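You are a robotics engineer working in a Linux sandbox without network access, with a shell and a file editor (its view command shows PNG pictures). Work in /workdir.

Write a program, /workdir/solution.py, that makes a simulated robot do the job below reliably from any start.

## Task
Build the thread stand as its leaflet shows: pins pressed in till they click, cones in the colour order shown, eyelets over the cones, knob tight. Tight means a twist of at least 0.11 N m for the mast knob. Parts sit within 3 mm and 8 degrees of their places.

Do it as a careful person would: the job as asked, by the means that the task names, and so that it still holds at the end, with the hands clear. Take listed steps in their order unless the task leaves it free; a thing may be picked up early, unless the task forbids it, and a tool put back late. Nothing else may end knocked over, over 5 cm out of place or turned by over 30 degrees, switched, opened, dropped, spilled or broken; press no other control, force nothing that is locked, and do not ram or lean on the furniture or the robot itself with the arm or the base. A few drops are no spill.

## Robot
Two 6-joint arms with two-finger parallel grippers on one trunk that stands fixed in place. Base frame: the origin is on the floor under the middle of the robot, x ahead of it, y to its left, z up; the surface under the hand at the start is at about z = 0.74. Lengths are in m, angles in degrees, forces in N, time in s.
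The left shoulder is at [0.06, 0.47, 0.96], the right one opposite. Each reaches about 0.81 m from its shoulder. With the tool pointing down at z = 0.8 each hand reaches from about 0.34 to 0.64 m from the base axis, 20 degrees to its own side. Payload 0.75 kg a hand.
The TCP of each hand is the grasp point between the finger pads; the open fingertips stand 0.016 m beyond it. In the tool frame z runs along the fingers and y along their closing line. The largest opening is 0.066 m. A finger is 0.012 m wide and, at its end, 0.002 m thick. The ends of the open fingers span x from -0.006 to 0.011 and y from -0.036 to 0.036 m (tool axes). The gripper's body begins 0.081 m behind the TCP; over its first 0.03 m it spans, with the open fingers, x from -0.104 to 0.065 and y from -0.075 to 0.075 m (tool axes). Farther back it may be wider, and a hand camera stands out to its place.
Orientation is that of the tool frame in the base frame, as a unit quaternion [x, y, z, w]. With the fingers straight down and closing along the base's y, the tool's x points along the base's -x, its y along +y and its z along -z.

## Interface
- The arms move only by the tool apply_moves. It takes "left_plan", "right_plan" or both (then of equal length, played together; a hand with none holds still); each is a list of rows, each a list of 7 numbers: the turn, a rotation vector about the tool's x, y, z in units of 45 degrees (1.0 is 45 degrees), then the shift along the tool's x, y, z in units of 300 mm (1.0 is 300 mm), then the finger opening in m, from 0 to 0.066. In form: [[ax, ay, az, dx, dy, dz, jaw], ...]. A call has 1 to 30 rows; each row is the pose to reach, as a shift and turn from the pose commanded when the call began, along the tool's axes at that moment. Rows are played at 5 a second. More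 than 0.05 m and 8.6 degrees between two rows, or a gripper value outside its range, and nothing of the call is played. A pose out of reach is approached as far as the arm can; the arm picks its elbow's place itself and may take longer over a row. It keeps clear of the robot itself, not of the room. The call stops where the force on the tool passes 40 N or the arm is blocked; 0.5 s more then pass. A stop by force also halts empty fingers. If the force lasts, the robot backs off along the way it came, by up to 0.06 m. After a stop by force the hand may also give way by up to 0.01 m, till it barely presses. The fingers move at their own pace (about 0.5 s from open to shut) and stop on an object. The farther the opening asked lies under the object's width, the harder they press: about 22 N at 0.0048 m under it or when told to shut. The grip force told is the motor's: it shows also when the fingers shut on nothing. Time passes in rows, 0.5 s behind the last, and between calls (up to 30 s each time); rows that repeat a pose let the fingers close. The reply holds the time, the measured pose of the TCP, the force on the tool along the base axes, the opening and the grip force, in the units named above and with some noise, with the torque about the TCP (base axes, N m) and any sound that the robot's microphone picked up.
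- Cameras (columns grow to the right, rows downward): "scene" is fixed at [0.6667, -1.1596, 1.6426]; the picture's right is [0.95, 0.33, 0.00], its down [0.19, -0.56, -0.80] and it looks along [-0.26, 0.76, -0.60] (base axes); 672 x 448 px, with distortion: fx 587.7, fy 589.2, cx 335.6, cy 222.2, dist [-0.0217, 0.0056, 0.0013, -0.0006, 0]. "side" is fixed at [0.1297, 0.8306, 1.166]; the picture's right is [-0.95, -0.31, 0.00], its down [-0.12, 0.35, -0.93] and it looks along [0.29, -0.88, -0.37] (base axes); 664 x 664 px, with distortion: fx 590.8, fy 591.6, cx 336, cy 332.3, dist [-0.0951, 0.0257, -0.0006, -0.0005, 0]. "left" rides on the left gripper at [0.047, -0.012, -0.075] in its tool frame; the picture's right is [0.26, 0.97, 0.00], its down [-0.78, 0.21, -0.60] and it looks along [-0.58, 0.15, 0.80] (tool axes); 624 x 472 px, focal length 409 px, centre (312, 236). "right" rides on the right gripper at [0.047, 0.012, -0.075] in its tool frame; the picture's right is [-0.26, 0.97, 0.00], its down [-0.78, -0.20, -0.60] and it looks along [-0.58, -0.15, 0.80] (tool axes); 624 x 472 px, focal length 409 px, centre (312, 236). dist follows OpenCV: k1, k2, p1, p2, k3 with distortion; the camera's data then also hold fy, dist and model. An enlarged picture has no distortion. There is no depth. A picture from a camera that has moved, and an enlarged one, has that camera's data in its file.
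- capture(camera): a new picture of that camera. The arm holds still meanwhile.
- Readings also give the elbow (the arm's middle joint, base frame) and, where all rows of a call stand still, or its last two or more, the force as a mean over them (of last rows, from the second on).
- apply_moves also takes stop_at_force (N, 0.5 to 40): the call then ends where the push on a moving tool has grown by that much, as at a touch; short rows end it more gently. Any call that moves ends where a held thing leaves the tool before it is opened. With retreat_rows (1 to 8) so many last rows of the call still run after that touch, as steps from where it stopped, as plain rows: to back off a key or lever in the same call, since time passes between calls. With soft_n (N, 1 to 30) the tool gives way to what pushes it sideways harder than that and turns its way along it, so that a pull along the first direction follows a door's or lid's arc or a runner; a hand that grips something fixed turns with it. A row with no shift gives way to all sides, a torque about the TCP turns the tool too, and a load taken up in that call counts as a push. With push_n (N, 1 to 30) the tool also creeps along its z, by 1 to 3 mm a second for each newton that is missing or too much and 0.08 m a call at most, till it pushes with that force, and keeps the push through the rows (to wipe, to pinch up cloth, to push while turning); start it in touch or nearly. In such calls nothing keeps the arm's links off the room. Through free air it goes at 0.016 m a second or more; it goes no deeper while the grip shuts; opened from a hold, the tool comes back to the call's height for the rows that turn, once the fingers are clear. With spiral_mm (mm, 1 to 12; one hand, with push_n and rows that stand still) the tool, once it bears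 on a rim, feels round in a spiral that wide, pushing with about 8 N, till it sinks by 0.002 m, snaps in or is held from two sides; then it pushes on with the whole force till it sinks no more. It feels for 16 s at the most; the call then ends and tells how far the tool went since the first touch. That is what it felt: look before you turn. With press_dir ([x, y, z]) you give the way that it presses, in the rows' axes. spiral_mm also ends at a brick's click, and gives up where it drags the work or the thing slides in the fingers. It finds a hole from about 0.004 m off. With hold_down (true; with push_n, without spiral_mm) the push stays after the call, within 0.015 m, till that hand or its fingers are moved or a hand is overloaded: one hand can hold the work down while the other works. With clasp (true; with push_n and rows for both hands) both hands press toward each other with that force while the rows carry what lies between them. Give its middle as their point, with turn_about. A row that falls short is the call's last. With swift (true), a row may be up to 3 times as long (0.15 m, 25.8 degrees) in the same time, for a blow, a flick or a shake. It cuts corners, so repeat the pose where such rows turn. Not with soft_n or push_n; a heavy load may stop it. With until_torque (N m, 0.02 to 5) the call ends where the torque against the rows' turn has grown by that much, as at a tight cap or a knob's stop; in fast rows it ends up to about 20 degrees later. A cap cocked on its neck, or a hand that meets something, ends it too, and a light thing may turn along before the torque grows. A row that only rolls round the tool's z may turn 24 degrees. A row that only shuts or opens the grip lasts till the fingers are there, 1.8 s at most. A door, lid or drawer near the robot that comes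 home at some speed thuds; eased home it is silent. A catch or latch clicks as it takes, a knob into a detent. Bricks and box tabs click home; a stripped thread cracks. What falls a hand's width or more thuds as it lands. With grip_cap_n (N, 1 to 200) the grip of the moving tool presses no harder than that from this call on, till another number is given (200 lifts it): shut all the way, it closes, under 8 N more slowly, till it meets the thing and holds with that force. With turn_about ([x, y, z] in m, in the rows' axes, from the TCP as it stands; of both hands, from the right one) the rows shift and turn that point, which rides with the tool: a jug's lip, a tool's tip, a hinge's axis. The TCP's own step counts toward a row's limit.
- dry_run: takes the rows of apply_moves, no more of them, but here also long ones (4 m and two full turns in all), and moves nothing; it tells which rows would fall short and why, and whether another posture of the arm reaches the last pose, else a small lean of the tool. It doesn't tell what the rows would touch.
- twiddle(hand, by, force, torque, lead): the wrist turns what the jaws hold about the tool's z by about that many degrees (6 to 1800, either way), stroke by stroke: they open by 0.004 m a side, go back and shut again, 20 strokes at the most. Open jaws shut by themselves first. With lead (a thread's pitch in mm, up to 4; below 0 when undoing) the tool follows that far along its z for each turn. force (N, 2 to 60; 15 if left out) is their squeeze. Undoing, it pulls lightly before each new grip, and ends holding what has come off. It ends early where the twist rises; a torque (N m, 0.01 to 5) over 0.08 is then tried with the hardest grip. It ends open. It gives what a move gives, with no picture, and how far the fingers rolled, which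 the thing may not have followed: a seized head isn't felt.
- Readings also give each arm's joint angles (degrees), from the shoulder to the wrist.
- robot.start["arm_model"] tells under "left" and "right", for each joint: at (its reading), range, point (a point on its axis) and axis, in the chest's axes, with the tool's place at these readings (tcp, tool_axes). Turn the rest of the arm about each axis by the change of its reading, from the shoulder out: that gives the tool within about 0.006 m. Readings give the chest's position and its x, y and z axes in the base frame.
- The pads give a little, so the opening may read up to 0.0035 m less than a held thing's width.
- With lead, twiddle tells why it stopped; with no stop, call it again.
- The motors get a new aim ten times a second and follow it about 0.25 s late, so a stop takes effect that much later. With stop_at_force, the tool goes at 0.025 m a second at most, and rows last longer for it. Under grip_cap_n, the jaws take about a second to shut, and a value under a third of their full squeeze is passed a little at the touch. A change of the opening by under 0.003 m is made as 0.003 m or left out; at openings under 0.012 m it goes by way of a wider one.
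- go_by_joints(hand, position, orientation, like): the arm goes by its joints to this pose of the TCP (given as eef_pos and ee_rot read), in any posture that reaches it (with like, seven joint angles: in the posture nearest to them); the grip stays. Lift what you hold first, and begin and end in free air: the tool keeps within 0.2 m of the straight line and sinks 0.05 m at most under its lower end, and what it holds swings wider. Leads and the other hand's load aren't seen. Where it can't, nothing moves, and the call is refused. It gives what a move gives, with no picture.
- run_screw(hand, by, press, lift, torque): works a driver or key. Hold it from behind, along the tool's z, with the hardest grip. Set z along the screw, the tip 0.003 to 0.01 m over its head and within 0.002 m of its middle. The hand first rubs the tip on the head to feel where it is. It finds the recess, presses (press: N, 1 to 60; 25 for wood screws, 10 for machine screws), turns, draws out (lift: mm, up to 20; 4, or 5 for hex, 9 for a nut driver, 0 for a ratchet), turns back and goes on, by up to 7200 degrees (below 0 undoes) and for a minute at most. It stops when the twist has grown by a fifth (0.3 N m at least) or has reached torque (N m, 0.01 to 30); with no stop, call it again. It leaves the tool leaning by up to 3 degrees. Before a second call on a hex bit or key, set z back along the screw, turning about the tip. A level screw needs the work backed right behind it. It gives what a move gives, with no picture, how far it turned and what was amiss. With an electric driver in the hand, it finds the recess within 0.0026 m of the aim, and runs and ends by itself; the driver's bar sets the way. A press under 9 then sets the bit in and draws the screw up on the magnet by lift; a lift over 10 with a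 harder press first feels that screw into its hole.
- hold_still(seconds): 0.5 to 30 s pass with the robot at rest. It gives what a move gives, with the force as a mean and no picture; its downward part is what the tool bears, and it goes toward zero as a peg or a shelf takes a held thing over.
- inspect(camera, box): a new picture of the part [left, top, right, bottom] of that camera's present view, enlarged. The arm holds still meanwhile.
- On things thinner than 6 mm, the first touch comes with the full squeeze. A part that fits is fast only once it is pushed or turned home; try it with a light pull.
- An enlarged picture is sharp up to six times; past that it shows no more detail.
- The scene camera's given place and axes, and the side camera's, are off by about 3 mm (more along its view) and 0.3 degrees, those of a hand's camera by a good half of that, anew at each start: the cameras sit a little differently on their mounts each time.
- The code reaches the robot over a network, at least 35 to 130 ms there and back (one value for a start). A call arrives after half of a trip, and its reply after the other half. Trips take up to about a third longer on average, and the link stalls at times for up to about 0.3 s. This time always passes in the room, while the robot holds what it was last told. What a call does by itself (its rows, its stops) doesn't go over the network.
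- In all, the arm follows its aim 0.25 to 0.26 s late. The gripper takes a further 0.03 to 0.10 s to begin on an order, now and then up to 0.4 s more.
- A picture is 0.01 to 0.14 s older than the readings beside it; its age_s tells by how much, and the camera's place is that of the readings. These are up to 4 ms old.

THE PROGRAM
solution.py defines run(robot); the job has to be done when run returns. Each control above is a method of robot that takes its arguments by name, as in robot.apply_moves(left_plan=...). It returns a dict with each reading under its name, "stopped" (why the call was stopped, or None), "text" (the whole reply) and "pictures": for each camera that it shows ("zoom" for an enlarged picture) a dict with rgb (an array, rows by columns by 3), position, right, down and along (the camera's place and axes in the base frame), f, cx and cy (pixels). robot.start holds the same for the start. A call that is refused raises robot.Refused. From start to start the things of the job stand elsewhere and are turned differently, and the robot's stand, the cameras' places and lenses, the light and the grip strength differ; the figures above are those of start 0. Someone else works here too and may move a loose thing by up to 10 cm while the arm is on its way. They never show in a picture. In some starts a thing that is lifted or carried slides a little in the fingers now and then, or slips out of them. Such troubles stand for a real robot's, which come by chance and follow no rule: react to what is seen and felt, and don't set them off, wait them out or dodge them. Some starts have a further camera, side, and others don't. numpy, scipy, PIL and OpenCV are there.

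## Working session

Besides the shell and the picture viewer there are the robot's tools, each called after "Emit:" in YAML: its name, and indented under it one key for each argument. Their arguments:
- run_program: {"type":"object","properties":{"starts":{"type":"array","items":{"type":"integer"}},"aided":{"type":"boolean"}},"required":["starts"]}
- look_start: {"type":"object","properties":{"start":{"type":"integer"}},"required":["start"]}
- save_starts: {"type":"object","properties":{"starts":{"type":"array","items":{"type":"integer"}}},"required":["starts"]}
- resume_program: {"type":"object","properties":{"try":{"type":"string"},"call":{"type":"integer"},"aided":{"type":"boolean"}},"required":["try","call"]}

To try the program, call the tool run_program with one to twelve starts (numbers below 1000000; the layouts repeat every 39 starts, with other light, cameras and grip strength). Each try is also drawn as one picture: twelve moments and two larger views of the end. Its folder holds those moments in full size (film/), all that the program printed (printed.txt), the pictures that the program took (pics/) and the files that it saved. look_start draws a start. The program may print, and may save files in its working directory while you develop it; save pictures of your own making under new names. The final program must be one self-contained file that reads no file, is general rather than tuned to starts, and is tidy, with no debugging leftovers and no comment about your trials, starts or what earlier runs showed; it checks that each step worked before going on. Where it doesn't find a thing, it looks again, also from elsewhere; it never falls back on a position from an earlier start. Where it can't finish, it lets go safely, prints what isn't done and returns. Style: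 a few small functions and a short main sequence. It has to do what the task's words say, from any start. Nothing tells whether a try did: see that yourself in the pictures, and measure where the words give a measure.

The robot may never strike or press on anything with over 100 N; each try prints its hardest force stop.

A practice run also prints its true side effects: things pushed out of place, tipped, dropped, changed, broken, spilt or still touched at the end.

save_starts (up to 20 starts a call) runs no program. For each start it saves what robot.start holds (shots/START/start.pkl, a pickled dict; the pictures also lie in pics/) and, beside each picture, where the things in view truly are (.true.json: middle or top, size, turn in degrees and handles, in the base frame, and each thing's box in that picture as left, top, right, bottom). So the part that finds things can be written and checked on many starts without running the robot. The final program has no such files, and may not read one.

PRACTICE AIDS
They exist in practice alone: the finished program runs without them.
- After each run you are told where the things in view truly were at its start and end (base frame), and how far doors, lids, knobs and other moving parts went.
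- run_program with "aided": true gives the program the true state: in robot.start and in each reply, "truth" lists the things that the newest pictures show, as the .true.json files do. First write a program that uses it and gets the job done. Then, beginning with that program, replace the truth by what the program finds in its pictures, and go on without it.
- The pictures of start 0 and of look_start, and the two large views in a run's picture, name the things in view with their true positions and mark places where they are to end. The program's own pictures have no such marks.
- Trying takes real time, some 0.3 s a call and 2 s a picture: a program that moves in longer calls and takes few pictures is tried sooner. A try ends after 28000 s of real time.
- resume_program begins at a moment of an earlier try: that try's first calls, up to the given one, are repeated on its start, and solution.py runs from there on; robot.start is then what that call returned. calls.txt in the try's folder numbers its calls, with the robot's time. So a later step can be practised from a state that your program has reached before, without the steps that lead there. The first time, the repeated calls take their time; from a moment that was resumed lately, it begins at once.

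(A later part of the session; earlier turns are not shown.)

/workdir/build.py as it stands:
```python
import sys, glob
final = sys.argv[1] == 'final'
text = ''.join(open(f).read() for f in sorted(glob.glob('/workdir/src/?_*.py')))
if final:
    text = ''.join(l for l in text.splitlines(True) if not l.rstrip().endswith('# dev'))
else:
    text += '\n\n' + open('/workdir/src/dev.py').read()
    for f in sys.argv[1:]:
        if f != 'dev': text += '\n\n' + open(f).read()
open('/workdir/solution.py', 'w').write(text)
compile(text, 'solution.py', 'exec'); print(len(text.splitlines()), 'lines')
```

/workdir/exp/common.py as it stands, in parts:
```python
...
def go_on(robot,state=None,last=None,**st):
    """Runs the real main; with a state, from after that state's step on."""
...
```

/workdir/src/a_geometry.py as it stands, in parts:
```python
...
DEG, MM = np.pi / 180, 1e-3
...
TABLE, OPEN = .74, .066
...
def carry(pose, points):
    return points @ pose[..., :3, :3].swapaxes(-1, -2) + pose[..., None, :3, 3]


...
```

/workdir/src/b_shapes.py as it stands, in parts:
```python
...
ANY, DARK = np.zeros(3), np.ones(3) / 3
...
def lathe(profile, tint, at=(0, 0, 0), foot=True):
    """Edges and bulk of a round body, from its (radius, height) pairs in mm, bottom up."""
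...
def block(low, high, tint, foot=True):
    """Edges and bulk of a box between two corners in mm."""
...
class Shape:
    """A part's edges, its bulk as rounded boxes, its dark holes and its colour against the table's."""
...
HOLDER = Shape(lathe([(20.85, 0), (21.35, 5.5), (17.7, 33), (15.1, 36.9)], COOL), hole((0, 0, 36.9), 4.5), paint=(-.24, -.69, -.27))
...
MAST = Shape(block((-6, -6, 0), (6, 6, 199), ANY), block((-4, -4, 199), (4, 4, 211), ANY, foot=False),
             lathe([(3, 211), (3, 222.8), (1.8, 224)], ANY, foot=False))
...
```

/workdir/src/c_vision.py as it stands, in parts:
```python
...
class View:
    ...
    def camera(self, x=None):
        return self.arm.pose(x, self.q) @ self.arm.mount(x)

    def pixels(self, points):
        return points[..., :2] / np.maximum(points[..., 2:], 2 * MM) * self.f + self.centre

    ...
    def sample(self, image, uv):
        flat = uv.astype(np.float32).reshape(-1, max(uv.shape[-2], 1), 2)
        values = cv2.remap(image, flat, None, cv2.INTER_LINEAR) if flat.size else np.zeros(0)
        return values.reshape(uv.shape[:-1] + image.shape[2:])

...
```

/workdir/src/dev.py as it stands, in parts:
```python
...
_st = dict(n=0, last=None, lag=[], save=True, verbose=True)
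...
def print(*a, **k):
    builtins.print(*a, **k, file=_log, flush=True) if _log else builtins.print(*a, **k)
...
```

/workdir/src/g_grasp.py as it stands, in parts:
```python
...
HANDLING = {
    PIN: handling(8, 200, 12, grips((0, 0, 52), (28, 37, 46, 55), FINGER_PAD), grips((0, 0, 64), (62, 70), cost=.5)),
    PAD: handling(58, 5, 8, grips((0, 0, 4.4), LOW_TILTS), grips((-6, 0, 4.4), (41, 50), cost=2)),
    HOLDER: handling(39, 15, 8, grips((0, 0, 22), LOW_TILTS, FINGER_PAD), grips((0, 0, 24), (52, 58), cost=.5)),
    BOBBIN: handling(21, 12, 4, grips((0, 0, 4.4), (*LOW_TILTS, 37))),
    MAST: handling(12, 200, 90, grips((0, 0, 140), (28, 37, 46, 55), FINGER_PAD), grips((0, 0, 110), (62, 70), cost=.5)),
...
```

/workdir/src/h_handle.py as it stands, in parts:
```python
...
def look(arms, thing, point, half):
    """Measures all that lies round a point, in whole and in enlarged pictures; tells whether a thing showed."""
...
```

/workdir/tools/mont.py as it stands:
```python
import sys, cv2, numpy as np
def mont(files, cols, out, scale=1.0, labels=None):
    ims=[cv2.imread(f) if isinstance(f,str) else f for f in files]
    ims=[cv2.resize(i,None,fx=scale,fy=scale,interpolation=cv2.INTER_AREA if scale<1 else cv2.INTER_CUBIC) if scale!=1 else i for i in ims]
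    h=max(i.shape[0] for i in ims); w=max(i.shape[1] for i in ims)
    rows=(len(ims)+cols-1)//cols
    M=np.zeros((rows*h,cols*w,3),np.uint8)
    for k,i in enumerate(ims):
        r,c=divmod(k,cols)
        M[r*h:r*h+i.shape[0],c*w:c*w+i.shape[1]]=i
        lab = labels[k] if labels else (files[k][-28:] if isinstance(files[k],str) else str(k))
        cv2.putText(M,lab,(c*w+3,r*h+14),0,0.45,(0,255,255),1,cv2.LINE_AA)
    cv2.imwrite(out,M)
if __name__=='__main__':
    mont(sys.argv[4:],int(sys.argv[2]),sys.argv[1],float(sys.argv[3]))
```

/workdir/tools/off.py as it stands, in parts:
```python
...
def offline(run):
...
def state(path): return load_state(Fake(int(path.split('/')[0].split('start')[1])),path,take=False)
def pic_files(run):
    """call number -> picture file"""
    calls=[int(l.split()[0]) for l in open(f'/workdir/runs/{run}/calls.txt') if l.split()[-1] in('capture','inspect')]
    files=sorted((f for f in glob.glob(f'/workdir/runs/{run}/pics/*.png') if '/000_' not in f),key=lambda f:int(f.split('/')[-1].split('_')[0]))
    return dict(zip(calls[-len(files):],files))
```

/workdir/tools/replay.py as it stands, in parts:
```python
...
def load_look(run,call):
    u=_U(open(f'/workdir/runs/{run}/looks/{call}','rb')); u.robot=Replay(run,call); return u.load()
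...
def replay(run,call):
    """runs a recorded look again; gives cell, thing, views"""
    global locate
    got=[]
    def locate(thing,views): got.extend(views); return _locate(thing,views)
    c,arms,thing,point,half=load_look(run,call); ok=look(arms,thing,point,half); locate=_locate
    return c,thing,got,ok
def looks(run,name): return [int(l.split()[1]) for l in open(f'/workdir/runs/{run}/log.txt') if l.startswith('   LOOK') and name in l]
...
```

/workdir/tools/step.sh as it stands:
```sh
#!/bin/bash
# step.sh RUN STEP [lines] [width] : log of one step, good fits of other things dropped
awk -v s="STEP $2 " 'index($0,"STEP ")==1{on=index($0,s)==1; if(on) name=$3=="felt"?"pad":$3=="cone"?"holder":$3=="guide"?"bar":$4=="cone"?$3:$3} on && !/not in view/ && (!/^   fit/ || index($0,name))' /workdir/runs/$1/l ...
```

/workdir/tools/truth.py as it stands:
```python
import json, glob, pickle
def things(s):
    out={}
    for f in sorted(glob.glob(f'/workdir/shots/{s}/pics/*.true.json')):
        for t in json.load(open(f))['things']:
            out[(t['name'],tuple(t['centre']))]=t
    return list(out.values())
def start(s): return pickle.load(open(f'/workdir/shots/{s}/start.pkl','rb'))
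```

```bash
cd /workdir; cat tools/lib.py | head -40; cat > /tmp/m.py <<'E'
exec(open('/workdir/tools/replay.py').read())
_st.update(verbose=False,save=False,locate=False)
top=[block((-4, -4, 199), (4, 4, 211), ANY, foot=False),lathe([(3, 211), (3, 222.8), (1.8, 224)], ANY, foot=False)]
def two(c): return Shape(block((-6,-6+c,0),(6,6-c,199),ANY),block((-6+c,-6,0),(6-c,6,199),ANY),*top)
models=dict(old=MAST,mid=Shape(block((-5.6,-5.6,0),(5.6,5.6,199),ANY),*top),two8=two(.8),two6=two(.6))
shares=[]
_m=measure
def measure(v,t,least=.45):
    s=_m(v,t,least)
    if t.name=='mast': shares.append(s)
    return s
for run in ('043_start23','043_start28','043_start38','043_start9','043_start11','043_start20'):
    for call in looks(run,'mast')[:5]:
        line=f'{run[4:]} {call}:'
        for k,S in models.items():
            c,arms,t,point,half=load_look(run,call); t.shape=S; HANDLING[S]=HANDLING[MAST]; shares.clear(); p0=t.point()
            ok=look(arms,t,point,half); n=2*len(arms)
            line+=f' | {k} {np.round(shares[n:2*n],2)} {((t.point()-p0)/MM).round(1)}'
        print(' '.join(line.split()))
E
python /tmp/m.py
```

```text
import glob,sys,pickle
for f in sorted(glob.glob('/workdir/src/?_*.py'))+['/workdir/src/dev.py']: exec(compile(open(f).read(),f,'exec'))
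sys.path.insert(0,'/workdir/tools'); from mont import mont
import json
def load_pic(f):
    d=json.load(open(f[:-4]+'.json')); d['rgb']=cv2.imread(f)[...,::-1].copy(); return d
class Fake:
    def __init__(s,n): s.start=pickle.load(open(f'/workdir/shots/{n%39}/start.pkl','rb'))
_st['save']=False
start23 590: | old [0.68 0.85] [-0.3 0.3 0.1] | mid [0.78 0.8 ] [-0.3 -1.5 -0.1] | two8 [0.61 0.77] [-0.4 -1.2 -0. ] | two6 [0.64 0.7 ] [-0.4 -0.5 0. ]
start23 597: | old [0. 0.78] [ 0.8 -14. 0. ] | mid [0.85 0.89] [0.4 0.6 4.1] | two8 [0.61 0.81] [ 0.9 -0.3 -0.9] | two6 [0.74 0.72] [ 0.6 -0.4 3.9]
start23 600: | old [0.85 0.86] [-0.9 1.5 0.7] | mid [0.81 0.92] [-1.4 -0.4 8.6] | two8 [0.56 0.58] [ 0.2 -0.2 -10.6] | two6 [0.61 0.84] [ 0.1 -0.8 -7.5]
start23 606: | old [0.87 0.86] [-0.4 13.1 -0.1] | mid [0.81 0.84] [-0.5 2.9 -0.1] | two8 [0.67 0.72] [-1.6 2.5 -0.1] | two6 [0.85 0.85] [-1.1 2.4 -0. ]
start23 610: | old [0.85 0. ] [-0.4 5.3 -8.5] | mid [0.76 0.58] [0.3 0.2 2.1] | two8 [0.73 0.68] [ 0.5 0.1 -0.2] | two6 [0.74 0.56] [ -0.6 3.1 -10.3]
start28 597: | old [0.82 0.72] [-0.6 0. 0.2] | mid [0.81 0.56] [ -1.7 -14.9 -1.7] | two8 [0.62 0.62] [-0.8 -1.4 0.1] | two6 [0.76 0.53] [-0.8 -1. 0.1]
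start28 607: | old [0.85 0.93] [ 0.2 -1.1 8.8] | mid [0.72 0.82] [ 2.3 -1.6 17.5] | two8 [0.74 0.56] [ 1.4 -0.2 12.1] | two6 [0.61 0.67] [ 0.6 -0.1 7. ]
start28 614: | old [0.93 0.9 ] [-0.2 -1.9 -0.3] | mid [0.77 0.77] [-0.7 -0.8 0.6] | two8 [0.67 0.61] [-0.1 -2.1 -0.2] | two6 [0.86 0.86] [ 0.2 -1.8 0. ]
start28 618: | old [0.92 0.44] [ 0.2 -13.9 -6.5] | mid [0.89 0.84] [ 0.6 -0.9 -0.2] | two8 [0.65 0.76] [ 0.2 -0.7 -0.1] | two6 [0.9 0.68] [ 0.1 -0.4 -0.1]
start38 1216: | old [0.8 0.8] [-0.1 0.9 0. ] | mid [0.77 0.71] [-0.4 -2.1 -0.2] | two8 [0.68 0.76] [-0.1 -1.1 -0.1] | two6 [0.75 0.69] [-0.1 0. -0. ]
start38 1225: | old [0.78 0.96] [ 0.3 0.4 -4.3] | mid [0.89 0.97] [-0.6 5.2 4. ] | two8 [0.63 0.61] [ 0.4 -2.5 -8.6] | two6 [0.78 0.64] [-0.5 -0.2 0. ]
start38 1233: | old [0.87 0.86] [-1.9 -1.4 -0.3] | mid [0.89 0.9 ] [-2. -1.5 -0.1] | two8 [0.64 0.73] [-2. -0.8 -0.2] | two6 [0.91 0.87] [-2.2 -1.8 -0.1]
start38 1237: | old [0.9 0.48] [-1.6 8.2 -4.3] | mid [0.86 0.86] [-1.3 0.3 0. ] | two8 [0.78 0.68] [-0.8 0.4 -0.1] | two6 [0.86 0.59] [-1.8 3.9 -7.8]
start9 561: | old [0.57 0.67] [ 3.1 16.4 0.7] | mid [0.57 0.65] [ 0.2 -0.6 -0. ] | two8 [0.54 0.45] [-0.7 -4.6 -0.5] | two6 [0.58 0.57] [ 0.2 0.5 -0.1]
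start9 570: | old [0.71 0.64 0.58 0.51] [-18.6 0.1 -2.7] | mid [0.59 0.64 0.76 0.67] [-18. -1.3 -3.9] | two8 [0.69 0.47 0.57 0.6 ] [-16.7 -0.1 -3. ] | two6 [0.67 0.54 0.65 0.52] [-16.8 -0. -2.9]
start9 575: | old [0.64 0.71 0.51 0.92] [1.3 0.8 0.7] | mid [0.65 0.7 0.53 0.84] [ 0.4 -0.3 0. ] | two8 [0.66 0.45 0.44 0.53] [0.4 1.2 0.5] | two6 [0.6 0.51 0.43 0.58] [1.6 1.2 0.8]
start9 580: | old [0.66 0.72 0.91 0.95] [-0.1 0.2 -0.4] | mid [0.69 0.63 0.68 0.67] [ 0.2 0.6 -0.5] | two8 [0.69 0.47 0.68 0.51] [-0.1 0.6 -0.2] | two6 [0.68 0.53 0.64 0.54] [-0.1 0.3 -0.3]
start9 591: | old [0.8 0.72 0.92 0.82] [-4.9 0.5 0.3] | mid [0.83 0.54 0.73 0.5 ] [-4.7 0.1 -0.1] | two8 [0.82 0.51 0.66 0.55] [-4.9 0.7 0.1] | two6 [0.86 0.53 0.63 0.44] [-4.9 0.4 0. ]
start11 790: | old [0. 0.] [-9.7 9.9 -0.1] | mid [0. 0.] [-10. 3.2 0. ] | two8 [0. 0.] [-9.6 8.2 -0.1] | two6 [0. 0.] [0. 0. 0.]
start11 802: | old [0.9 0.73 0.91 0.83] [ 1.5 3.8 -1.5] | mid [0.87 0.5 0.56 0.74] [ 0.9 3.5 -1.5] | two8 [0.84 0.62 0.72 0.66] [ 0.9 3.5 -1.5] | two6 [0.8 0.64 0.67 0.69] [ 1. 3.6 -1.5]
start11 812: | old [0.79 0.76 0.8 0.92] [-1.2 -1.1 -0.2] | mid [0.77 0.76 0.54 0.78] [-1.4 -1.2 -0.3] | two8 [0.79 0.6 0.62 0.69] [-1.6 -1.1 -0.2] | two6 [0.72 0.75 0.76 0.82] [-1.8 -1.1 -0.2]
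start11 817: | old [0.86 0.76 0.88 0.88] [0.4 0.3 0.6] | mid [0.81 0.74 0.71 0.76] [-1.1 0.2 0.7] | two8 [0.79 0.6 0.77 0.69] [-0.1 0.3 0.5] | two6 [0.89 0.69 0.79 0.83] [-0.1 0.2 0.6]
start11 822: | old [0.88 0.74 0.93 0.79] [-0.3 -0.1 0.1] | mid [0.88 0.8 0.73 0.76] [-0.2 0. -0.1] | two8 [0.82 0.61 0.82 0.58] [-0.6 -0.3 -0. ] | two6 [0.81 0.67 0.81 0.59] [-0.5 -0.2 0. ]
start20 577: | old [0.67 0.7 ] [-3. -2. 0.1] | mid [0.78 0.63] [-3.4 2.1 0. ] | two8 [0.53 0.5 ] [-4.3 2.2 0.2] | two6 [0.66 0.46] [-3.5 -1.6 0.1]
start20 585: | old [0.76 0.79 0.66 0.66] [-4.1 -1.9 -0.7] | mid [0.81 0.69 0.73 0.66] [-3.9 -1.1 -0.5] | two8 [0.77 0.41 0.56 0.42] [-3.6 -0.9 -0.5] | two6 [0.75 0.61 0.64 0. ] [-3.5 -0.5 -0.1]
start20 597: | old [0.55 0.84 0.62 0.76] [-7.6 1.3 0.9] | mid [0.76 0.7 0.71 0.59] [-7.6 1.6 0.8] | two8 [0.67 0.51 0.57 0.45] [-7.5 1.7 0.7] | two6 [0.63 0.47 0.6 0.48] [-7.7 1. 0.5]
start20 602: | old [0.63 0.73 0.74 0.68] [0.1 0.1 0.2] | mid [0.76 0.69 0.66 0.79] [-0.2 -0.3 -0.3] | two8 [0.56 0.56 0.51 0.48] [-0.2 -0.9 -0.6] | two6 [0.75 0.52 0.69 0.49] [-0.1 -0. -0.1]
start20 607: | old [0.68 0.78 0.66 0.86] [ 0.6 -1.6 0.4] | mid [0.78 0.7 0.52 0.95] [ 0.5 -1.8 0. ] | two8 [0.58 0.57 0.43 0.7 ] [ 0.4 -1.5 0.1] | two6 [0.74 0.56 0.57 0.52] [ 0.8 -1.3 0.3]
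```

```bash
cd /workdir; python - <<'E'
exec(open('/workdir/tools/replay.py').read())
ims=[]
for run,call in (('043_start20',607),('043_start11',822),('043_start9',580)):
    f=pic_files(run); ims+=[f[call+3],f[call+4]]
mont(ims,3,'/workdir/view/a.jpg',.8)
E
```

```text
(no output)
```

View /workdir/view/a.jpg

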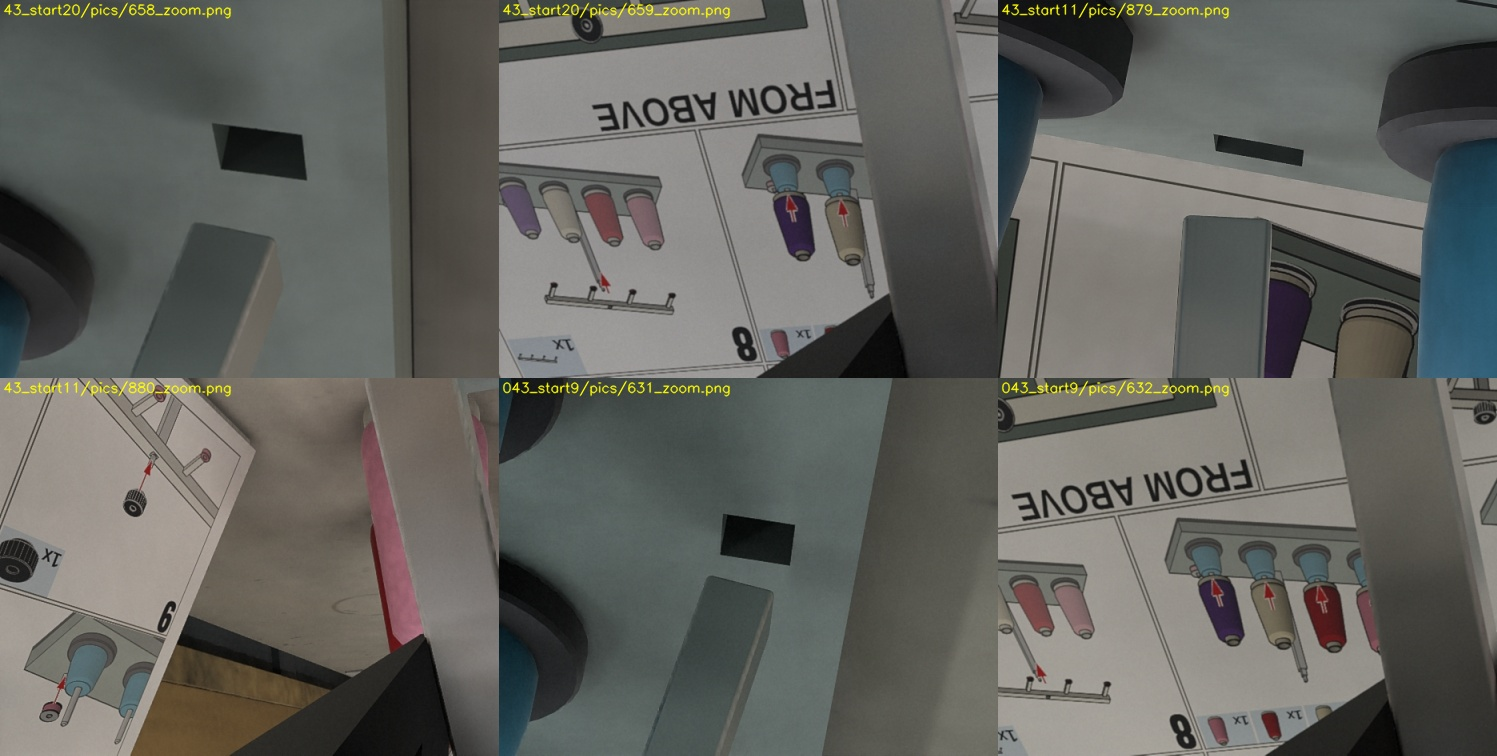

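```bash
cd /workdir; python - <<'E'
exec(open('/workdir/tools/off.py').read())
c=offline('043_start14')
xs=np.arange(.15,.92,.05); ys=np.arange(-.75,.76,.05)
P=np.array([[x,y,TABLE+.015] for x in xs for y in ys])
n=sum((v.sample(v.clear,v.pixels(carry(inv(v.camera()),P)))>0)*1 for v in c.views).reshape(len(xs),-1)
print('     ',' '.join(f'{y*100:3.0f}' for y in ys[::-1]))
for x,r in list(zip(xs,n))[::-1]: print(f'{x:.2f} ',' '.join(f'{k:3d}' for k in r[::-1]))
E
python tools/mont.py view/a.jpg 2 1 runs/043_start14/pics/000_scene.png runs/043_start38/film/11*.png
```

```text
   fit 1 l fingers share 0.99 n 140 w 2.3 d [0.6 0.6 4. ] [-0.1 -0.   0.1] sd [0.04 0.05 0.13 0.13 0.15 0.08] 
   fit 2 r fingers share 1.00 n 140 w 3.3 d [-3.9 -1.7  5.1] [ 0.1 -0.  -0. ] sd [0.05 0.05 0.14 0.13 0.16 0.09] 
       75  70  65  60  55  50  45  40  35  30  25  20  15  10   5   0  -5 -10 -15 -20 -25 -30 -35 -40 -45 -50 -55 -60 -65 -70 -75
0.90    3   4   4   4   4   4   4   3   3   3   3   2   2   0   0   0   0   1   3   2   3   3   3   4   4   4   4   4   4   4   3
0.85    3   4   4   4   4   4   4   4   4   4   3   3   3   1   0   0   0   2   3   3   4   4   4   4   4   4   4   4   4   4   3
0.80    2   4   4   4   4   4   4   4   4   5   4   4   2   1   1   0   1   2   2   3   4   5   4   4   4   4   4   4   4   4   2
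0.75    2   4   4   5   5   5   5   6   6   6   6   4   4   3   4   4   3   4   4   4   6   6   6   6   5   5   5   5   4   4   2
0.70    2   5   5   5   6   6   6   6   7   7   6   4   4   3   4   4   5   4   5   4   5   7   7   6   6   6   6   5   5   5   2
0.65    2   3   5   5   6   6   6   6   6   6   6   4   5   6   6   6   7   6   5   4   5   6   5   6   6   6   6   5   4   3   2
0.60    2   3   4   4   5   6   6   6   5   7   5   5   5   7   7   6   7   7   6   6   5   5   5   5   6   6   5   4   4   3   2
0.55    3   3   4   4   4   6   6   5   6   5   6   7   8   8   8   6   7   8   8   7   6   5   6   5   5   6   4   4   4   3   3
0.50    3   3   4   4   4   5   5   6   5   5   6   6   8   7   7   6   7   8   8   6   6   5   5   6   5   4   4   4   4   3   3
0.45    3   3   4   4   4   3   5   5   5   6   6   7   8   6   7   8   7   6   8   6   6   5   4   5   6   5   4   4   4   3   3
0.40    2   3   5   5   5   5   7   7   5   5   5   6   7   6   5   6   7   6   5   7   7   6   5   7   7   5   5   5   5   3   2
0.35    2   2   2   3   3   4   6   6   5   4   5   6   5   6   6   6   6   6   5   6   4   5   5   6   6   4   4   5   3   2   2
0.30    1   1   1   2   2   2   3   3   4   5   7   5   6   7   6   6   6   6   5   5   7   5   4   4   3   3   2   2   2   2   2
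0.25    1   1   2   2   2   2   2   3   4   6   5   5   6   6   6   7   6   6   6   5   6   5   3   3   2   2   2   2   2   1   1
0.20    1   1   1   2   2   2   2   1   3   5   5   6   6   6   5   4   5   6   6   6   5   5   3   1   2   2   2   2   1   1   1
0.15    1   1   1   1   1   1   1   1   2   2   3   4   3   2   1   1   1   2   3   5   3   2   2   1   1   1   1   1   1   1   1
```

View /workdir/view/a.jpg

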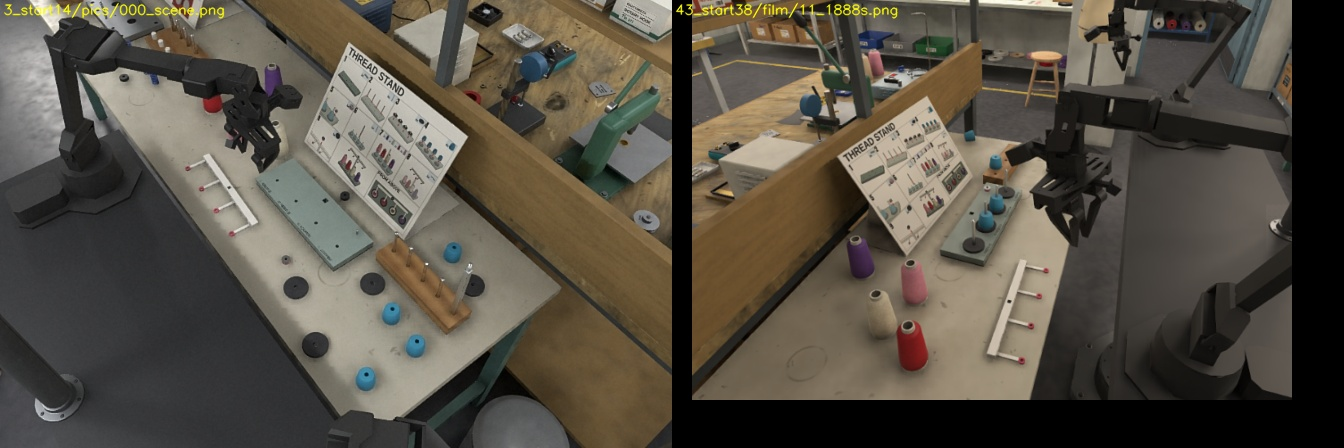

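```bash
cd /workdir; sed -n '1439,1475p' runs/043_start11/log.txt | sed -E 's/ +/ /g; s/sd \[[^]]*\]//' | cut -c1-200 | grep -E "adopt|sight|fit" | head -22; echo; sed -n '2714,2800p' runs/043_start38/log.txt | sed -E 's/ +/ /g; s/sd \[[^]]*\]//' | cut -c1-200 | grep -E "adopt|sight|fit" | head -20; python tools/mont.py view/a.jpg 2 1 runs/043_start11/see/*
```

```text
 adopt cone holder []
 sightings [[0.619, 0.506, -0.201, 0.489], [0.042, 0.514, -0.18, 1.926]]
 fit 1337 r cone holder share 0.87 n 93 w 3.1 d [ 3.5 1.2 -8. ] [0. 0. 0.]  
 fit 1338 r cone holder share 0.88 n 92 w 2.6 d [ 4.1 -0.6 -4.5] [-0. -0.1 -0. ]  
 fit 1339 r cone holder share 0.88 n 92 w 2.4 d [ 2.3 -2.9 -4.9] [-0. 0. 0.]  
 fit 1340 r cone holder share 0.95 n 94 w 2.3 d [ 3.3 -2.3 -5.8] [-0. 0. -0.]  
 fit 1341 r cone holder share 0.80 n 55 w 3.8 d [ 0.6 0.9 -6.7] [-0. -0. -0.]  
 fit 1342 r cone holder share 0.94 n 94 w 5.3 d [-17.6 9.1 -5.4] [ 0. 0. -0.]  
 fit 1343 r cone holder share 0.92 n 92 w 2.4 d [ 0.4 -4.2 -4.7] [-0. -0. 0.]  
 fit 1344 r cone holder share 0.89 n 93 w 2.1 d [-2.4 -2.2 -4.8] [-0. -0. -0.]  
 fit 1345 r cone holder share 0.84 n 92 w 3.6 d [ 0. -1.5 -7.5] [-0. 0. -0.]  
 fit 1346 r cone holder share 0.68 n 56 w 3.1 d [ 0.5 -0.2 -4.2] [-0. 0. -0.]  
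 adopt cone holder [(1.88, [507, -198]), (1.77, [507, -197])]
 fit 1347 r base share 0.84 n 76 w 0.9 d [-0.1 0.3 -0.1] [ 0. 0. -0.]  
 fit 1348 r rack share 0.09 n 176 w 0.7 d [ 0.3 -0.3 0.1] [-0. -0. 0.]  FAIL
 fit pin not in view
 fit 1349 r base share 0.80 n 61 w 0.5 d [ 0. 0.2 -0. ] [ 0. 0. -0.]  
 fit 1350 r rack share 0.10 n 126 w 0.4 d [ 0.2 -0.2 0.1] [-0. -0. -0.]  FAIL
 fit pin not in view
 fit 1351 r cone holder share 0.93 n 92 w 0.9 d [ 0.6 0. -0.7] [-0. -0. -0.2]  
 fit 1352 r cone holder share 0.87 n 93 w 0.7 d [ 0.2 0. -0.4] [-0. -0. -0.3]  
 fit 1353 r cone holder share 0.94 n 93 w 0.7 d [ 0.3 -0.1 -0.6] [-0. -0. -0.1]  

 fit 2130 r cone holder share 0.05 n 86 w 0.8 d [0.1 0.3 2.7] [-0.5 0.3 0. ]  FAIL
 fit 2131 r cone holder share 0.04 n 86 w 1.3 d [-0.1 0.4 4.6] [-0.9 -0.1 0. ]  FAIL
 fit 2132 r cone holder share 0.06 n 43 w 2.1 d [ 1. -0.9 5.4] [ 1.5 2. -0. ]  FAIL
 fit 2133 r cone holder share 0.13 n 85 w 3.9 d [ 0.8 -2.4 9.8] [ 3.9 2.1 -0.1]  FAIL
 fit 2134 r cone holder share 0.05 n 84 w 0.8 d [-0.2 -0.2 -2.7] [ 0.5 -0.3 -0. ]  FAIL
 fit 2135 r cone holder share 0.08 n 44 w 2.5 d [ 0.8 -1.6 -5.1] [ 2.9 1.2 -0. ]  FAIL
 fit 2136 r cone holder share 0.03 n 85 w 0.8 d [-0.5 -0. -2.2] [ 0.2 -0.9 0. ]  FAIL
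 fit 2137 r cone holder share 0.10 n 87 w 3.1 d [ 0.5 -2.4 -0. ] [ 4.4 1.6 -0. ]  FAIL
 fit 2138 r cone holder share 0.09 n 50 w 1.1 d [-0.7 0.5 -2.1] [-0.7 -1.3 0. ]  FAIL
 fit 2139 r cone holder share 0.13 n 91 w 3.8 d [-0.2 -2.3 -6.9] [ 5.3 -0.8 -0. ]  FAIL
 fit 2140 r cone holder share 0.11 n 94 w 2.8 d [ 0.3 0.7 10.3] [-2. 0.5 0. ]  FAIL
 fit 2141 r cone holder share 0.00 n 40 w 0.0 d [0. 0. 0.] [0. 0. 0.]  FAIL
 fit 2142 r cone holder share 0.06 n 93 w 1.0 d [-0.1 -0.4 -3.3] [ 0.7 -0.5 -0. ]  FAIL
 fit 2143 r cone holder share 0.12 n 94 w 0.4 d [0.3 0.1 0.8] [-0.3 0.2 -0. ]  FAIL
 fit 2144 r cone holder share 0.09 n 90 w 3.1 d [ 0.6 -0.4 11.7] [ 0.6 1.9 -0. ]  FAIL
 fit 2145 r cone holder share 0.10 n 94 w 2.3 d [ 0.2 -0.6 -8.5] [ 1.4 -0. -0. ]  FAIL
 fit 2146 r cone holder share 0.09 n 92 w 2.3 d [-2. 0.5 2.9] [-0.2 -2.7 0. ]  FAIL
 fit 2147 r cone holder share 0.09 n 90 w 0.6 d [ 0.1 -0.3 1.2] [ 0.6 0.5 -0. ]  FAIL
 adopt cone holder [(-0.75, [0, 0]), (-0.75, [0, 0]), (-0.75, [0, 0]), (-0.75, [0, 0]), (-0.5, [-1, 0]), (-0.5, [-1, 0]), (-0.5, [-1, 0])]
 sightings [[0.172, 0.755, -0.41, 0.063], [0.093, 0.79, -0.392, -2.075]]
```

View /workdir/view/a.jpg

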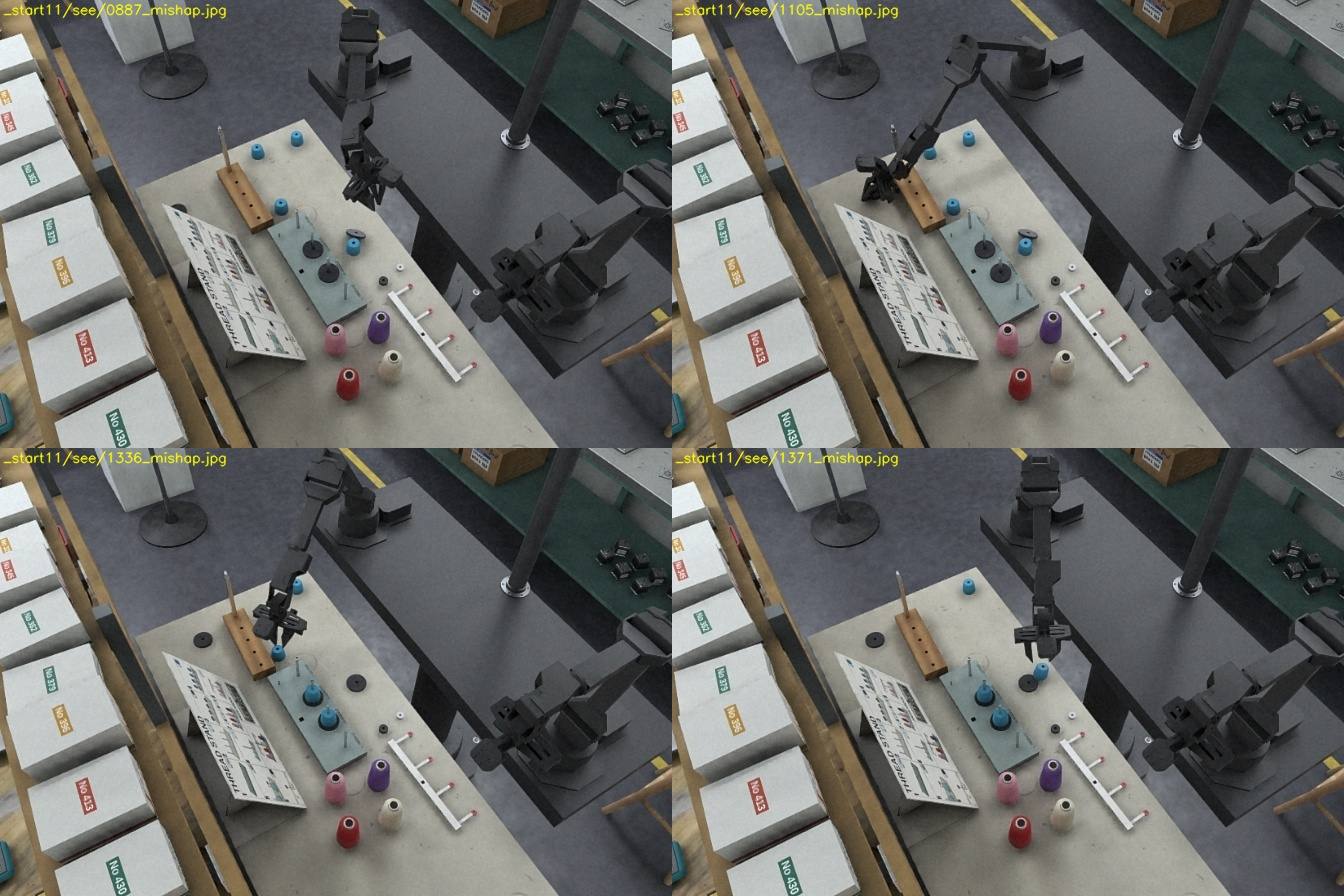

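```bash
cd /workdir; grep -E "^STATE|^STEP|slipped" runs/043_start20/log.txt | sed -n '18,28p'; cat > exp/r.py <<'E'
def run(robot):
    HANDLING[HOLDER].force=200
    global recover
    def recover(*a): raise SystemExit
    go_on(robot,'043_start20/s10',last=12)
E
python build.py exp/common.py exp/r.py
```

```text
STEP 9 felt pad cpu 103 wall 914
STATE s9 call 360
STEP 10 cone holder cpu 113 wall 996
STATE s10 call 393
STEP 11 cone holder cpu 121 wall 1076
STATE s11 call 428
STEP 12 cone holder cpu 130 wall 1173
Trying again: the cone holder slipped out.
STATE mishap1168 call 437
STATE s12 call 495
STEP 13 cone holder cpu 143 wall 1331
1592 lines
```

```bash
cd /workdir; cat > exp/r.py <<'E'
def run(robot):
    HANDLING[HOLDER].force=200
    global recover
    class Quit(Exception): pass
    def recover(*a): raise Quit
    try: go_on(robot,'043_start20/s11',last=12)
    except Quit: pass
E
python build.py exp/common.py exp/r.py
```

```text
1594 lines
```

Emit:
resume_program:
  try: "runs/043_start20"
  call: 428
  aided: true

```text
start 20: the program ran to its end; ended at 683 s after 9 calls; force stops 0; side effects: none; picture: runs/044_start20/film.png
truly, at the start (base frame, m): felt pad middle [0.41, -0.283, 0.744], turned -92.0 degrees; cone holder middle [0.767, -0.268, 0.759], turned 111.0 degrees; overlock cone middle [0.552, 0.244, 0.795], turned -130.0 degrees; felt pad middle [0.676, -0.363, 0.744], turned -172.0 degrees; cone holder middle [0.407, -0.409, 0.759], turned 38.0 degrees; overlock cone middle [0.466, 0.348, 0.795], turned 148.0 degrees; felt pad middle [0.336, -0.199, 0.744], turned -2.0 degrees; cone holder middle [0.312, -0.46, 0.759], turned -59.0 degrees; overlock cone middle [0.594, 0.343, 0.795], turned -33.0 degrees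; felt pad middle [0.45, -0.499, 0.744], turned 172.0 degrees; cone holder middle [0.37, -0.097, 0.759], turned 94.0 degrees; overlock cone middle [0.445, 0.223, 0.795], turned -86.0 degrees; mast middle [0.586, -0.467, 0.856], turned -85.0 degrees; guide bar middle [0.334, 0.28, 0.746], turned -95.0 degrees; wound bobbin middle [0.316, -0.033, 0.745], turned -100.0 degrees; spool pin middle [0.568, -0.268, 0.795], turned -85.0 degrees
truly, at the end (base frame, m): felt pad middle [0.492, 0.028, 0.766], turned 27.0 degrees; cone holder middle [0.767, -0.268, 0.759], turned 111.0 degrees; overlock cone middle [0.606, 0.203, 0.795], turned -131.0 degrees; felt pad middle [0.492, -0.144, 0.766], turned -172.0 degrees; cone holder middle [0.492, 0.027, 0.789], turned 179.0 degrees; overlock cone middle [0.466, 0.348, 0.795], turned 148.0 degrees; felt pad middle [0.492, 0.115, 0.766], turned -79.0 degrees; cone holder middle [0.39, 0.056, 0.759], turned -16.0 degrees; overlock cone middle [0.594, 0.343, 0.795], turned -33.0 degrees; felt pad middle [0.492, -0.058, 0.766], turned -25.0 degrees; cone holder middle [0.491, -0.058, 0.789], turned 170.0 degrees; overlock cone middle [0.445, 0.223, 0.795], turned -86.0 degrees; mast middle [0.583, -0.468, 0.856], turned -85.0 degrees; guide bar middle [0.334, 0.28, 0.746], turned -95.0 degrees; wound bobbin middle [0.316, -0.033, 0.745], turned -100.0 degrees; spool pin middle [0.492, 0.115, 0.796], turned -2.0 degrees
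```

```bash
cd /workdir; grep -v "  fit" runs/044_start20/log.txt | sed -E 's/ +/ /g' | cut -c1-330 | head -20; grep -v "  fit" runs/043_start20/log.txt | awk '/^STEP 12/{p=1} p' | sed -E 's/ +/ /g' | cut -c1-200 | head -9
```

```text
STEP 12 cone holder cpu 1 wall 0
PLAN cone holder at [ 312. -459. 740.] right cost 2.0 tilt 48 off 0 goal [ 0. 0. 26.]
 LOOK 429 cone holder
 locate cone holder [0.93 0.82] own [ 4.4 -1.1 0.2 -0.1 -0.1 0.9]
669.3 r settle p [ 313.6 -457.3 780.6] err [ 1. -0.4 0.8] [-0.1 -0.1 0.1] F [-2. -1.8 1.9] M [-0.03, 0.14, -0.04] gap 0.0552 0.0 
670.7 r lower 0.9 p [ 312.4 -456.8 768.2] err [-0.1 0.2 0.9] [-0. -0.1 0.2] F [-2.3 -1.5 2.6] M [0.0, 0.11, 0.0] gap 0.0552 0.3 
672.2 r gripped p [ 313.1 -456.6 767.9] F [-1.48 -1.22 2.92] M [0.05, 0.11, 0.04] gap 0.0384 25.1 
682.9 r STOPPED p [486.7 114.7 890.3] F [-3.8 -4.9 -0.1] M [0.06, -0.09, 0.0] gap 0.0 19.4 stopped in row 30 (right hand): the held thing left the tool; the commanded pose is now the measured one {'stopped in row 30 (right hand)': 'the held thing left the tool; the commanded pose is now the measured one'}
Trying again: the cone holder slipped out.
682.9 r MISHAP cone holder p [486.7 114.7 890.3] F [-3.8 -4.9 -0.1] M [0.06, -0.09, 0.0] gap 0.0 19.4 stopped in row 30 (right hand): the held thing left the tool; the commanded pose is now the measured one {'stopped in row 30 (right hand)': 'the held thing left the tool; the commanded pose is now the measured one'}
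 believed [488. 116. 863.] text: time_s: 682.9 left_eef_pos: [0.2883, 0.4691, 1.0707] left_ee_rot: [-0.026, 0.994, -0.009, -0.106] left_contact_force: [-2.0, 0.2, -1.7] left_moment: [0.04, -0.08, 0.01] left_finger_gap: 0.0658 left_finger_force: 0.0 left_joint angles: [-0.8, -16.7, 0.0, 106.5, 1.2, 102.5, 2.3] left_elbow: [0.0311
 truth [('cone holder', [0.767, -0.268, 0.759], [0.042, 0.04, 0.037], 111.0), ('cone holder', [0.492, 0.027, 0.789], [0.042, 0.04, 0.037], 179.0), ('cone holder', [0.391, 0.057, 0.759], [0.042, 0.04, 0.037], -23.0), ('cone holder', [0.491, -0.058, 0.789], [0.042, 0.04, 0.037], 170.0)]
STATE mishap5 call 437
STEP 12 cone holder cpu 130 wall 1173
PLAN cone holder at [ 312. -459. 740.] right cost 2.0 tilt 48 off 0 goal [ 0. 0. 26.]
 LOOK 429 cone holder
 locate cone holder [0.91 0.86] own [ 4.2 -1.1 0.3 -0.1 -0.1 -1.4]
669.3 r settle p [ 314.1 -457.2 780.3] err [ 1.6 -0.1 0.4] [-0. -0.2 0. ] F [-1.6 -0.6 1.7] M [-0.03, 0.1, -0.03] gap 0.0552 0.0 
670.9 r settle p [ 311.7 -456.8 779.9] err [-0.8 0.3 0. ] [ 0.2 0. -0. ] F [-3.4 -0.2 2. ] M [0.0, 0.1, 0.0] gap 0.0552 0.0 
672.3 r lower -0.0 p [ 311.9 -456.6 767.4] err [-0.5 0.5 -0. ] [ 0.1 0.1 -0. ] F [-2.7 -1.3 2.3] M [-0.05, 0.1, 0.0] gap 0.0552 0.0 
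673.9 r gripped p [ 312.3 -456.1 766.7] F [-2.37 -1.34 2.44] M [0.1, 0.02, 0.02] gap 0.0396 14.4 
676.1 r STOPPED p [ 308.6 -457.2 809.9] F [-1.4 -0.6 0.3] M [0.08, -0.05, 0.01] gap 0.0 16.0 stopped in row 5 (right hand): the held thing left the tool; the commanded pose is now the measured one {'s
```

```bash
cd /workdir; for s in 11 16 36; do echo "== $s"; awk '/^STEP/{printf "\n%s %s: ",$2,$3} /^   fit [0-9]+ . rack/{printf "%s%s ",$3,$6}' runs/043_start$s/log.txt | grep -E "[lr][01]\." | cut -c1-150; done; python - <<'E'
exec(open('/workdir/tools/off.py').read())
for run in ('043_start11','043_start16','043_start36','043_start9'):
    print(run,[((state(f'{run}/s{k}').rack.point()-state(f'{run}/s0').rack.point())[:2]/MM).round(0).tolist() for k in range(1,7)])
E
```

```text
== 11
2 pin: r0.92 r0.87 
3 pin: r0.97 r0.94 
4 pin: r0.97 r0.98 
5 pin: r0.97 r1.00 l0.96 l0.88 l0.96 
11 cone: r0.33 
12 cone: r0.11 r0.10 r0.09 r0.10 
13 cone: l0.00 r0.24 l0.01 
14 bobbin: l0.16 l0.00 l0.18 l0.18 l0.00 
15 mast: r0.13 r0.11 
== 16
3 pin: r1.00 r0.88 
4 pin: r0.93 r0.95 
5 pin: r0.94 r0.97 
6 pin: r0.97 r0.94 
7 felt: r0.80 r0.81 
10 felt: l0.88 l0.88 
11 cone: r0.96 r1.00 
14 cone: l0.86 r0.88 l0.89 
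15 bobbin: l0.88 r0.80 l0.92 l0.95 r0.57 l0.84 l0.95 r0.85 l0.89 
== 36
1 pin: r0.90 r0.92 
2 pin: r0.96 r0.95 
3 pin: r0.90 r0.86 
4 pin: r0.95 r1.00 
8 felt: l0.95 l0.92 
13 bobbin: l0.96 l0.80 l0.89 l0.93 l0.79 l0.97 l0.96 l0.86 
043_start11 [[-0.0, 0.0], [-0.0, -0.0], [-1.0, -1.0], [-0.0, 0.0], [0.0, -1.0], [0.0, -1.0]]
043_start16 [[0.0, -0.0], [0.0, -0.0], [0.0, -0.0], [-3.0, 2.0], [-1.0, -2.0], [-2.0, -2.0]]
043_start36 [[0.0, 0.0], [1.0, -1.0], [-1.0, 1.0], [-1.0, -1.0], [-1.0, -1.0], [-1.0, -1.0]]
043_start9 [[0.0, -0.0], [-0.0, -1.0], [0.0, -0.0], [-0.0, 0.0], [-0.0, 0.0], [-1.0, -0.0]]
```

```bash
cd /workdir; for k in 8 9; do tools/step.sh 043_start11 $k 900 170 | grep -vE "^ fit|adopt|sightings" | head -24; done
```

```text
STEP 8 pad cpu 102 wall 902
PLAN pad at [666. -268. 740.] right cost 3.8 tilt 24 off 0 relay [-180. -40. 0.]
 LOOK 331 pad
 locate pad [0.8 0.78] own [-2.5 1.8 -0.3 -0. 0.2 0.2]
490.3 r settle p [665.3 -273.3 770.7] err [0.4 -5.1 -1.3] [-0.1 0. -0.6] F [0.8 0.3 2.5] gap 0.0644 0.0 
492.0 r settle p [664.8 -267.9 770.8] err [-0.1 0.2 -1.2] [0.1 0.1 0.3] F [-0.3 -0.4 2.1] gap 0.0644 0.0 
493.2 r lower -0.1 p [664.7 -268.5 759.4] err [-0.2 -0.4 -0.1] [-0.1 0.3 0.1] F [-7.4 -2.4 1.5] gap 0.0644 0.0 
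495.3 r gripped p [667.8 -266.6 761.] F [-4.87 -2.02 1.91] gap 0.0494 4.0 
505.6 r STOPPED p [322.1 26.8 896.2] F [-2.2 -1. -0.8] gap 0.0264 0.0 stopped in row 18 (right hand): the held thing left the tool; the commanded pose is now the measured
Trying again: the pad slipped out.
505.6 r MISHAP pad p [322.1 26.8 896.2] F [-2.2 -1. -0.8] gap 0.0264 0.0 stopped in row 18 (right hand): the held thing left the tool; the commanded pose is now the measu
 believed [322. 28. 876.] text: time_s: 505.6 left_eef_pos: [0.2746, 0.4736, 1.0707] left_ee_rot: [-0.004, 0.991, 0.014, -0.135] left_contact_force: [0.9, 1.2, 1.2] left_
 truth [('pad', [0.493, -0.008, 0.766], [0.058, 0.055, 0.008], -60.0), ('felt pad', [0.768, -0.333, 0.744], [0.058, 0.055, 0.008], 112.0), ('felt pad', [0.362, 0.007, 0.7
STATE mishap887 call 340
Trying FAILED STEP the pad is lost
STATE s8 call 454
STEP 9 pad cpu 149 wall 1165
PLAN pad at [772. -334. 740.] right cost 4.0 tilt 50 off 0 goal [0. 0. 18.]
 LOOK 455 pad
 locate pad [0. 0.] own [1.6 -0.7 -0.3 0. 0. 0.]
 locate pad [0.8 0.] own [-28.5 -12.5 -0.5 -0.2 0.2 1.1]
 locate pad [0.87 0.] own [-43. -18. -0.4 -0.1 -0. -1.6]
708.5 r settle p [713.5 -348. 771.4] err [0.2 0.9 1.6] [0.7 -0.1 -0.3] F [-5.2 -1.5 3.] gap 0.066 0.1 
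709.8 r lower 3.4 p [715.3 -347.9 760.8] err [1.9 1. 3.4] [0.2 0. -0.1] F [-3.6 -2. 4.5] gap 0.066 0.1 
711.0 r lower 1.8 p [714.8 -348.4 759.1] err [1.5 0.5 1.8] [0. -0.2 0.1] F [2.6 1.2 3.] gap 0.066 0.0 
712.0 r lower 0.9 p [714.2 -348.4 758.2] err [0.9 0.4 0.9] [-0.2 -0. 0.2] F [6.7 1.8 -1.4] gap 0.066 0.1 
716.7 r gripped p [712.9 -349.2 757.5] F [4.2 1.03 -1.82] gap 0.0 0.1 
Trying again: the pad was missed.
716.7 r MISHAP pad p [712.9 -349.2 757.5] F [4.2 1.03 -1.82] gap 0.0 0.1 
 believed [727. -352. 740.] text: time_s: 716.7 left_eef_pos: [0.2792, 0.4746, 1.0729] left_ee_rot: [0.002, 0.992, 0.012, -0.127] left_contact_force: [1.0, 0.0, 0.2] left
 truth [('pad', [0.493, -0.008, 0.766], [0.058, 0.055, 0.008], -60.0), ('felt pad', [0.673, -0.364, 0.744], [0.058, 0.055, 0.008], 114.0), ('felt pad', [0.362, 0.007, 0.7
STATE mishap1105 call 463
Trying FAILED STEP no way to bring the pad to its place
STATE s9 call 487
```

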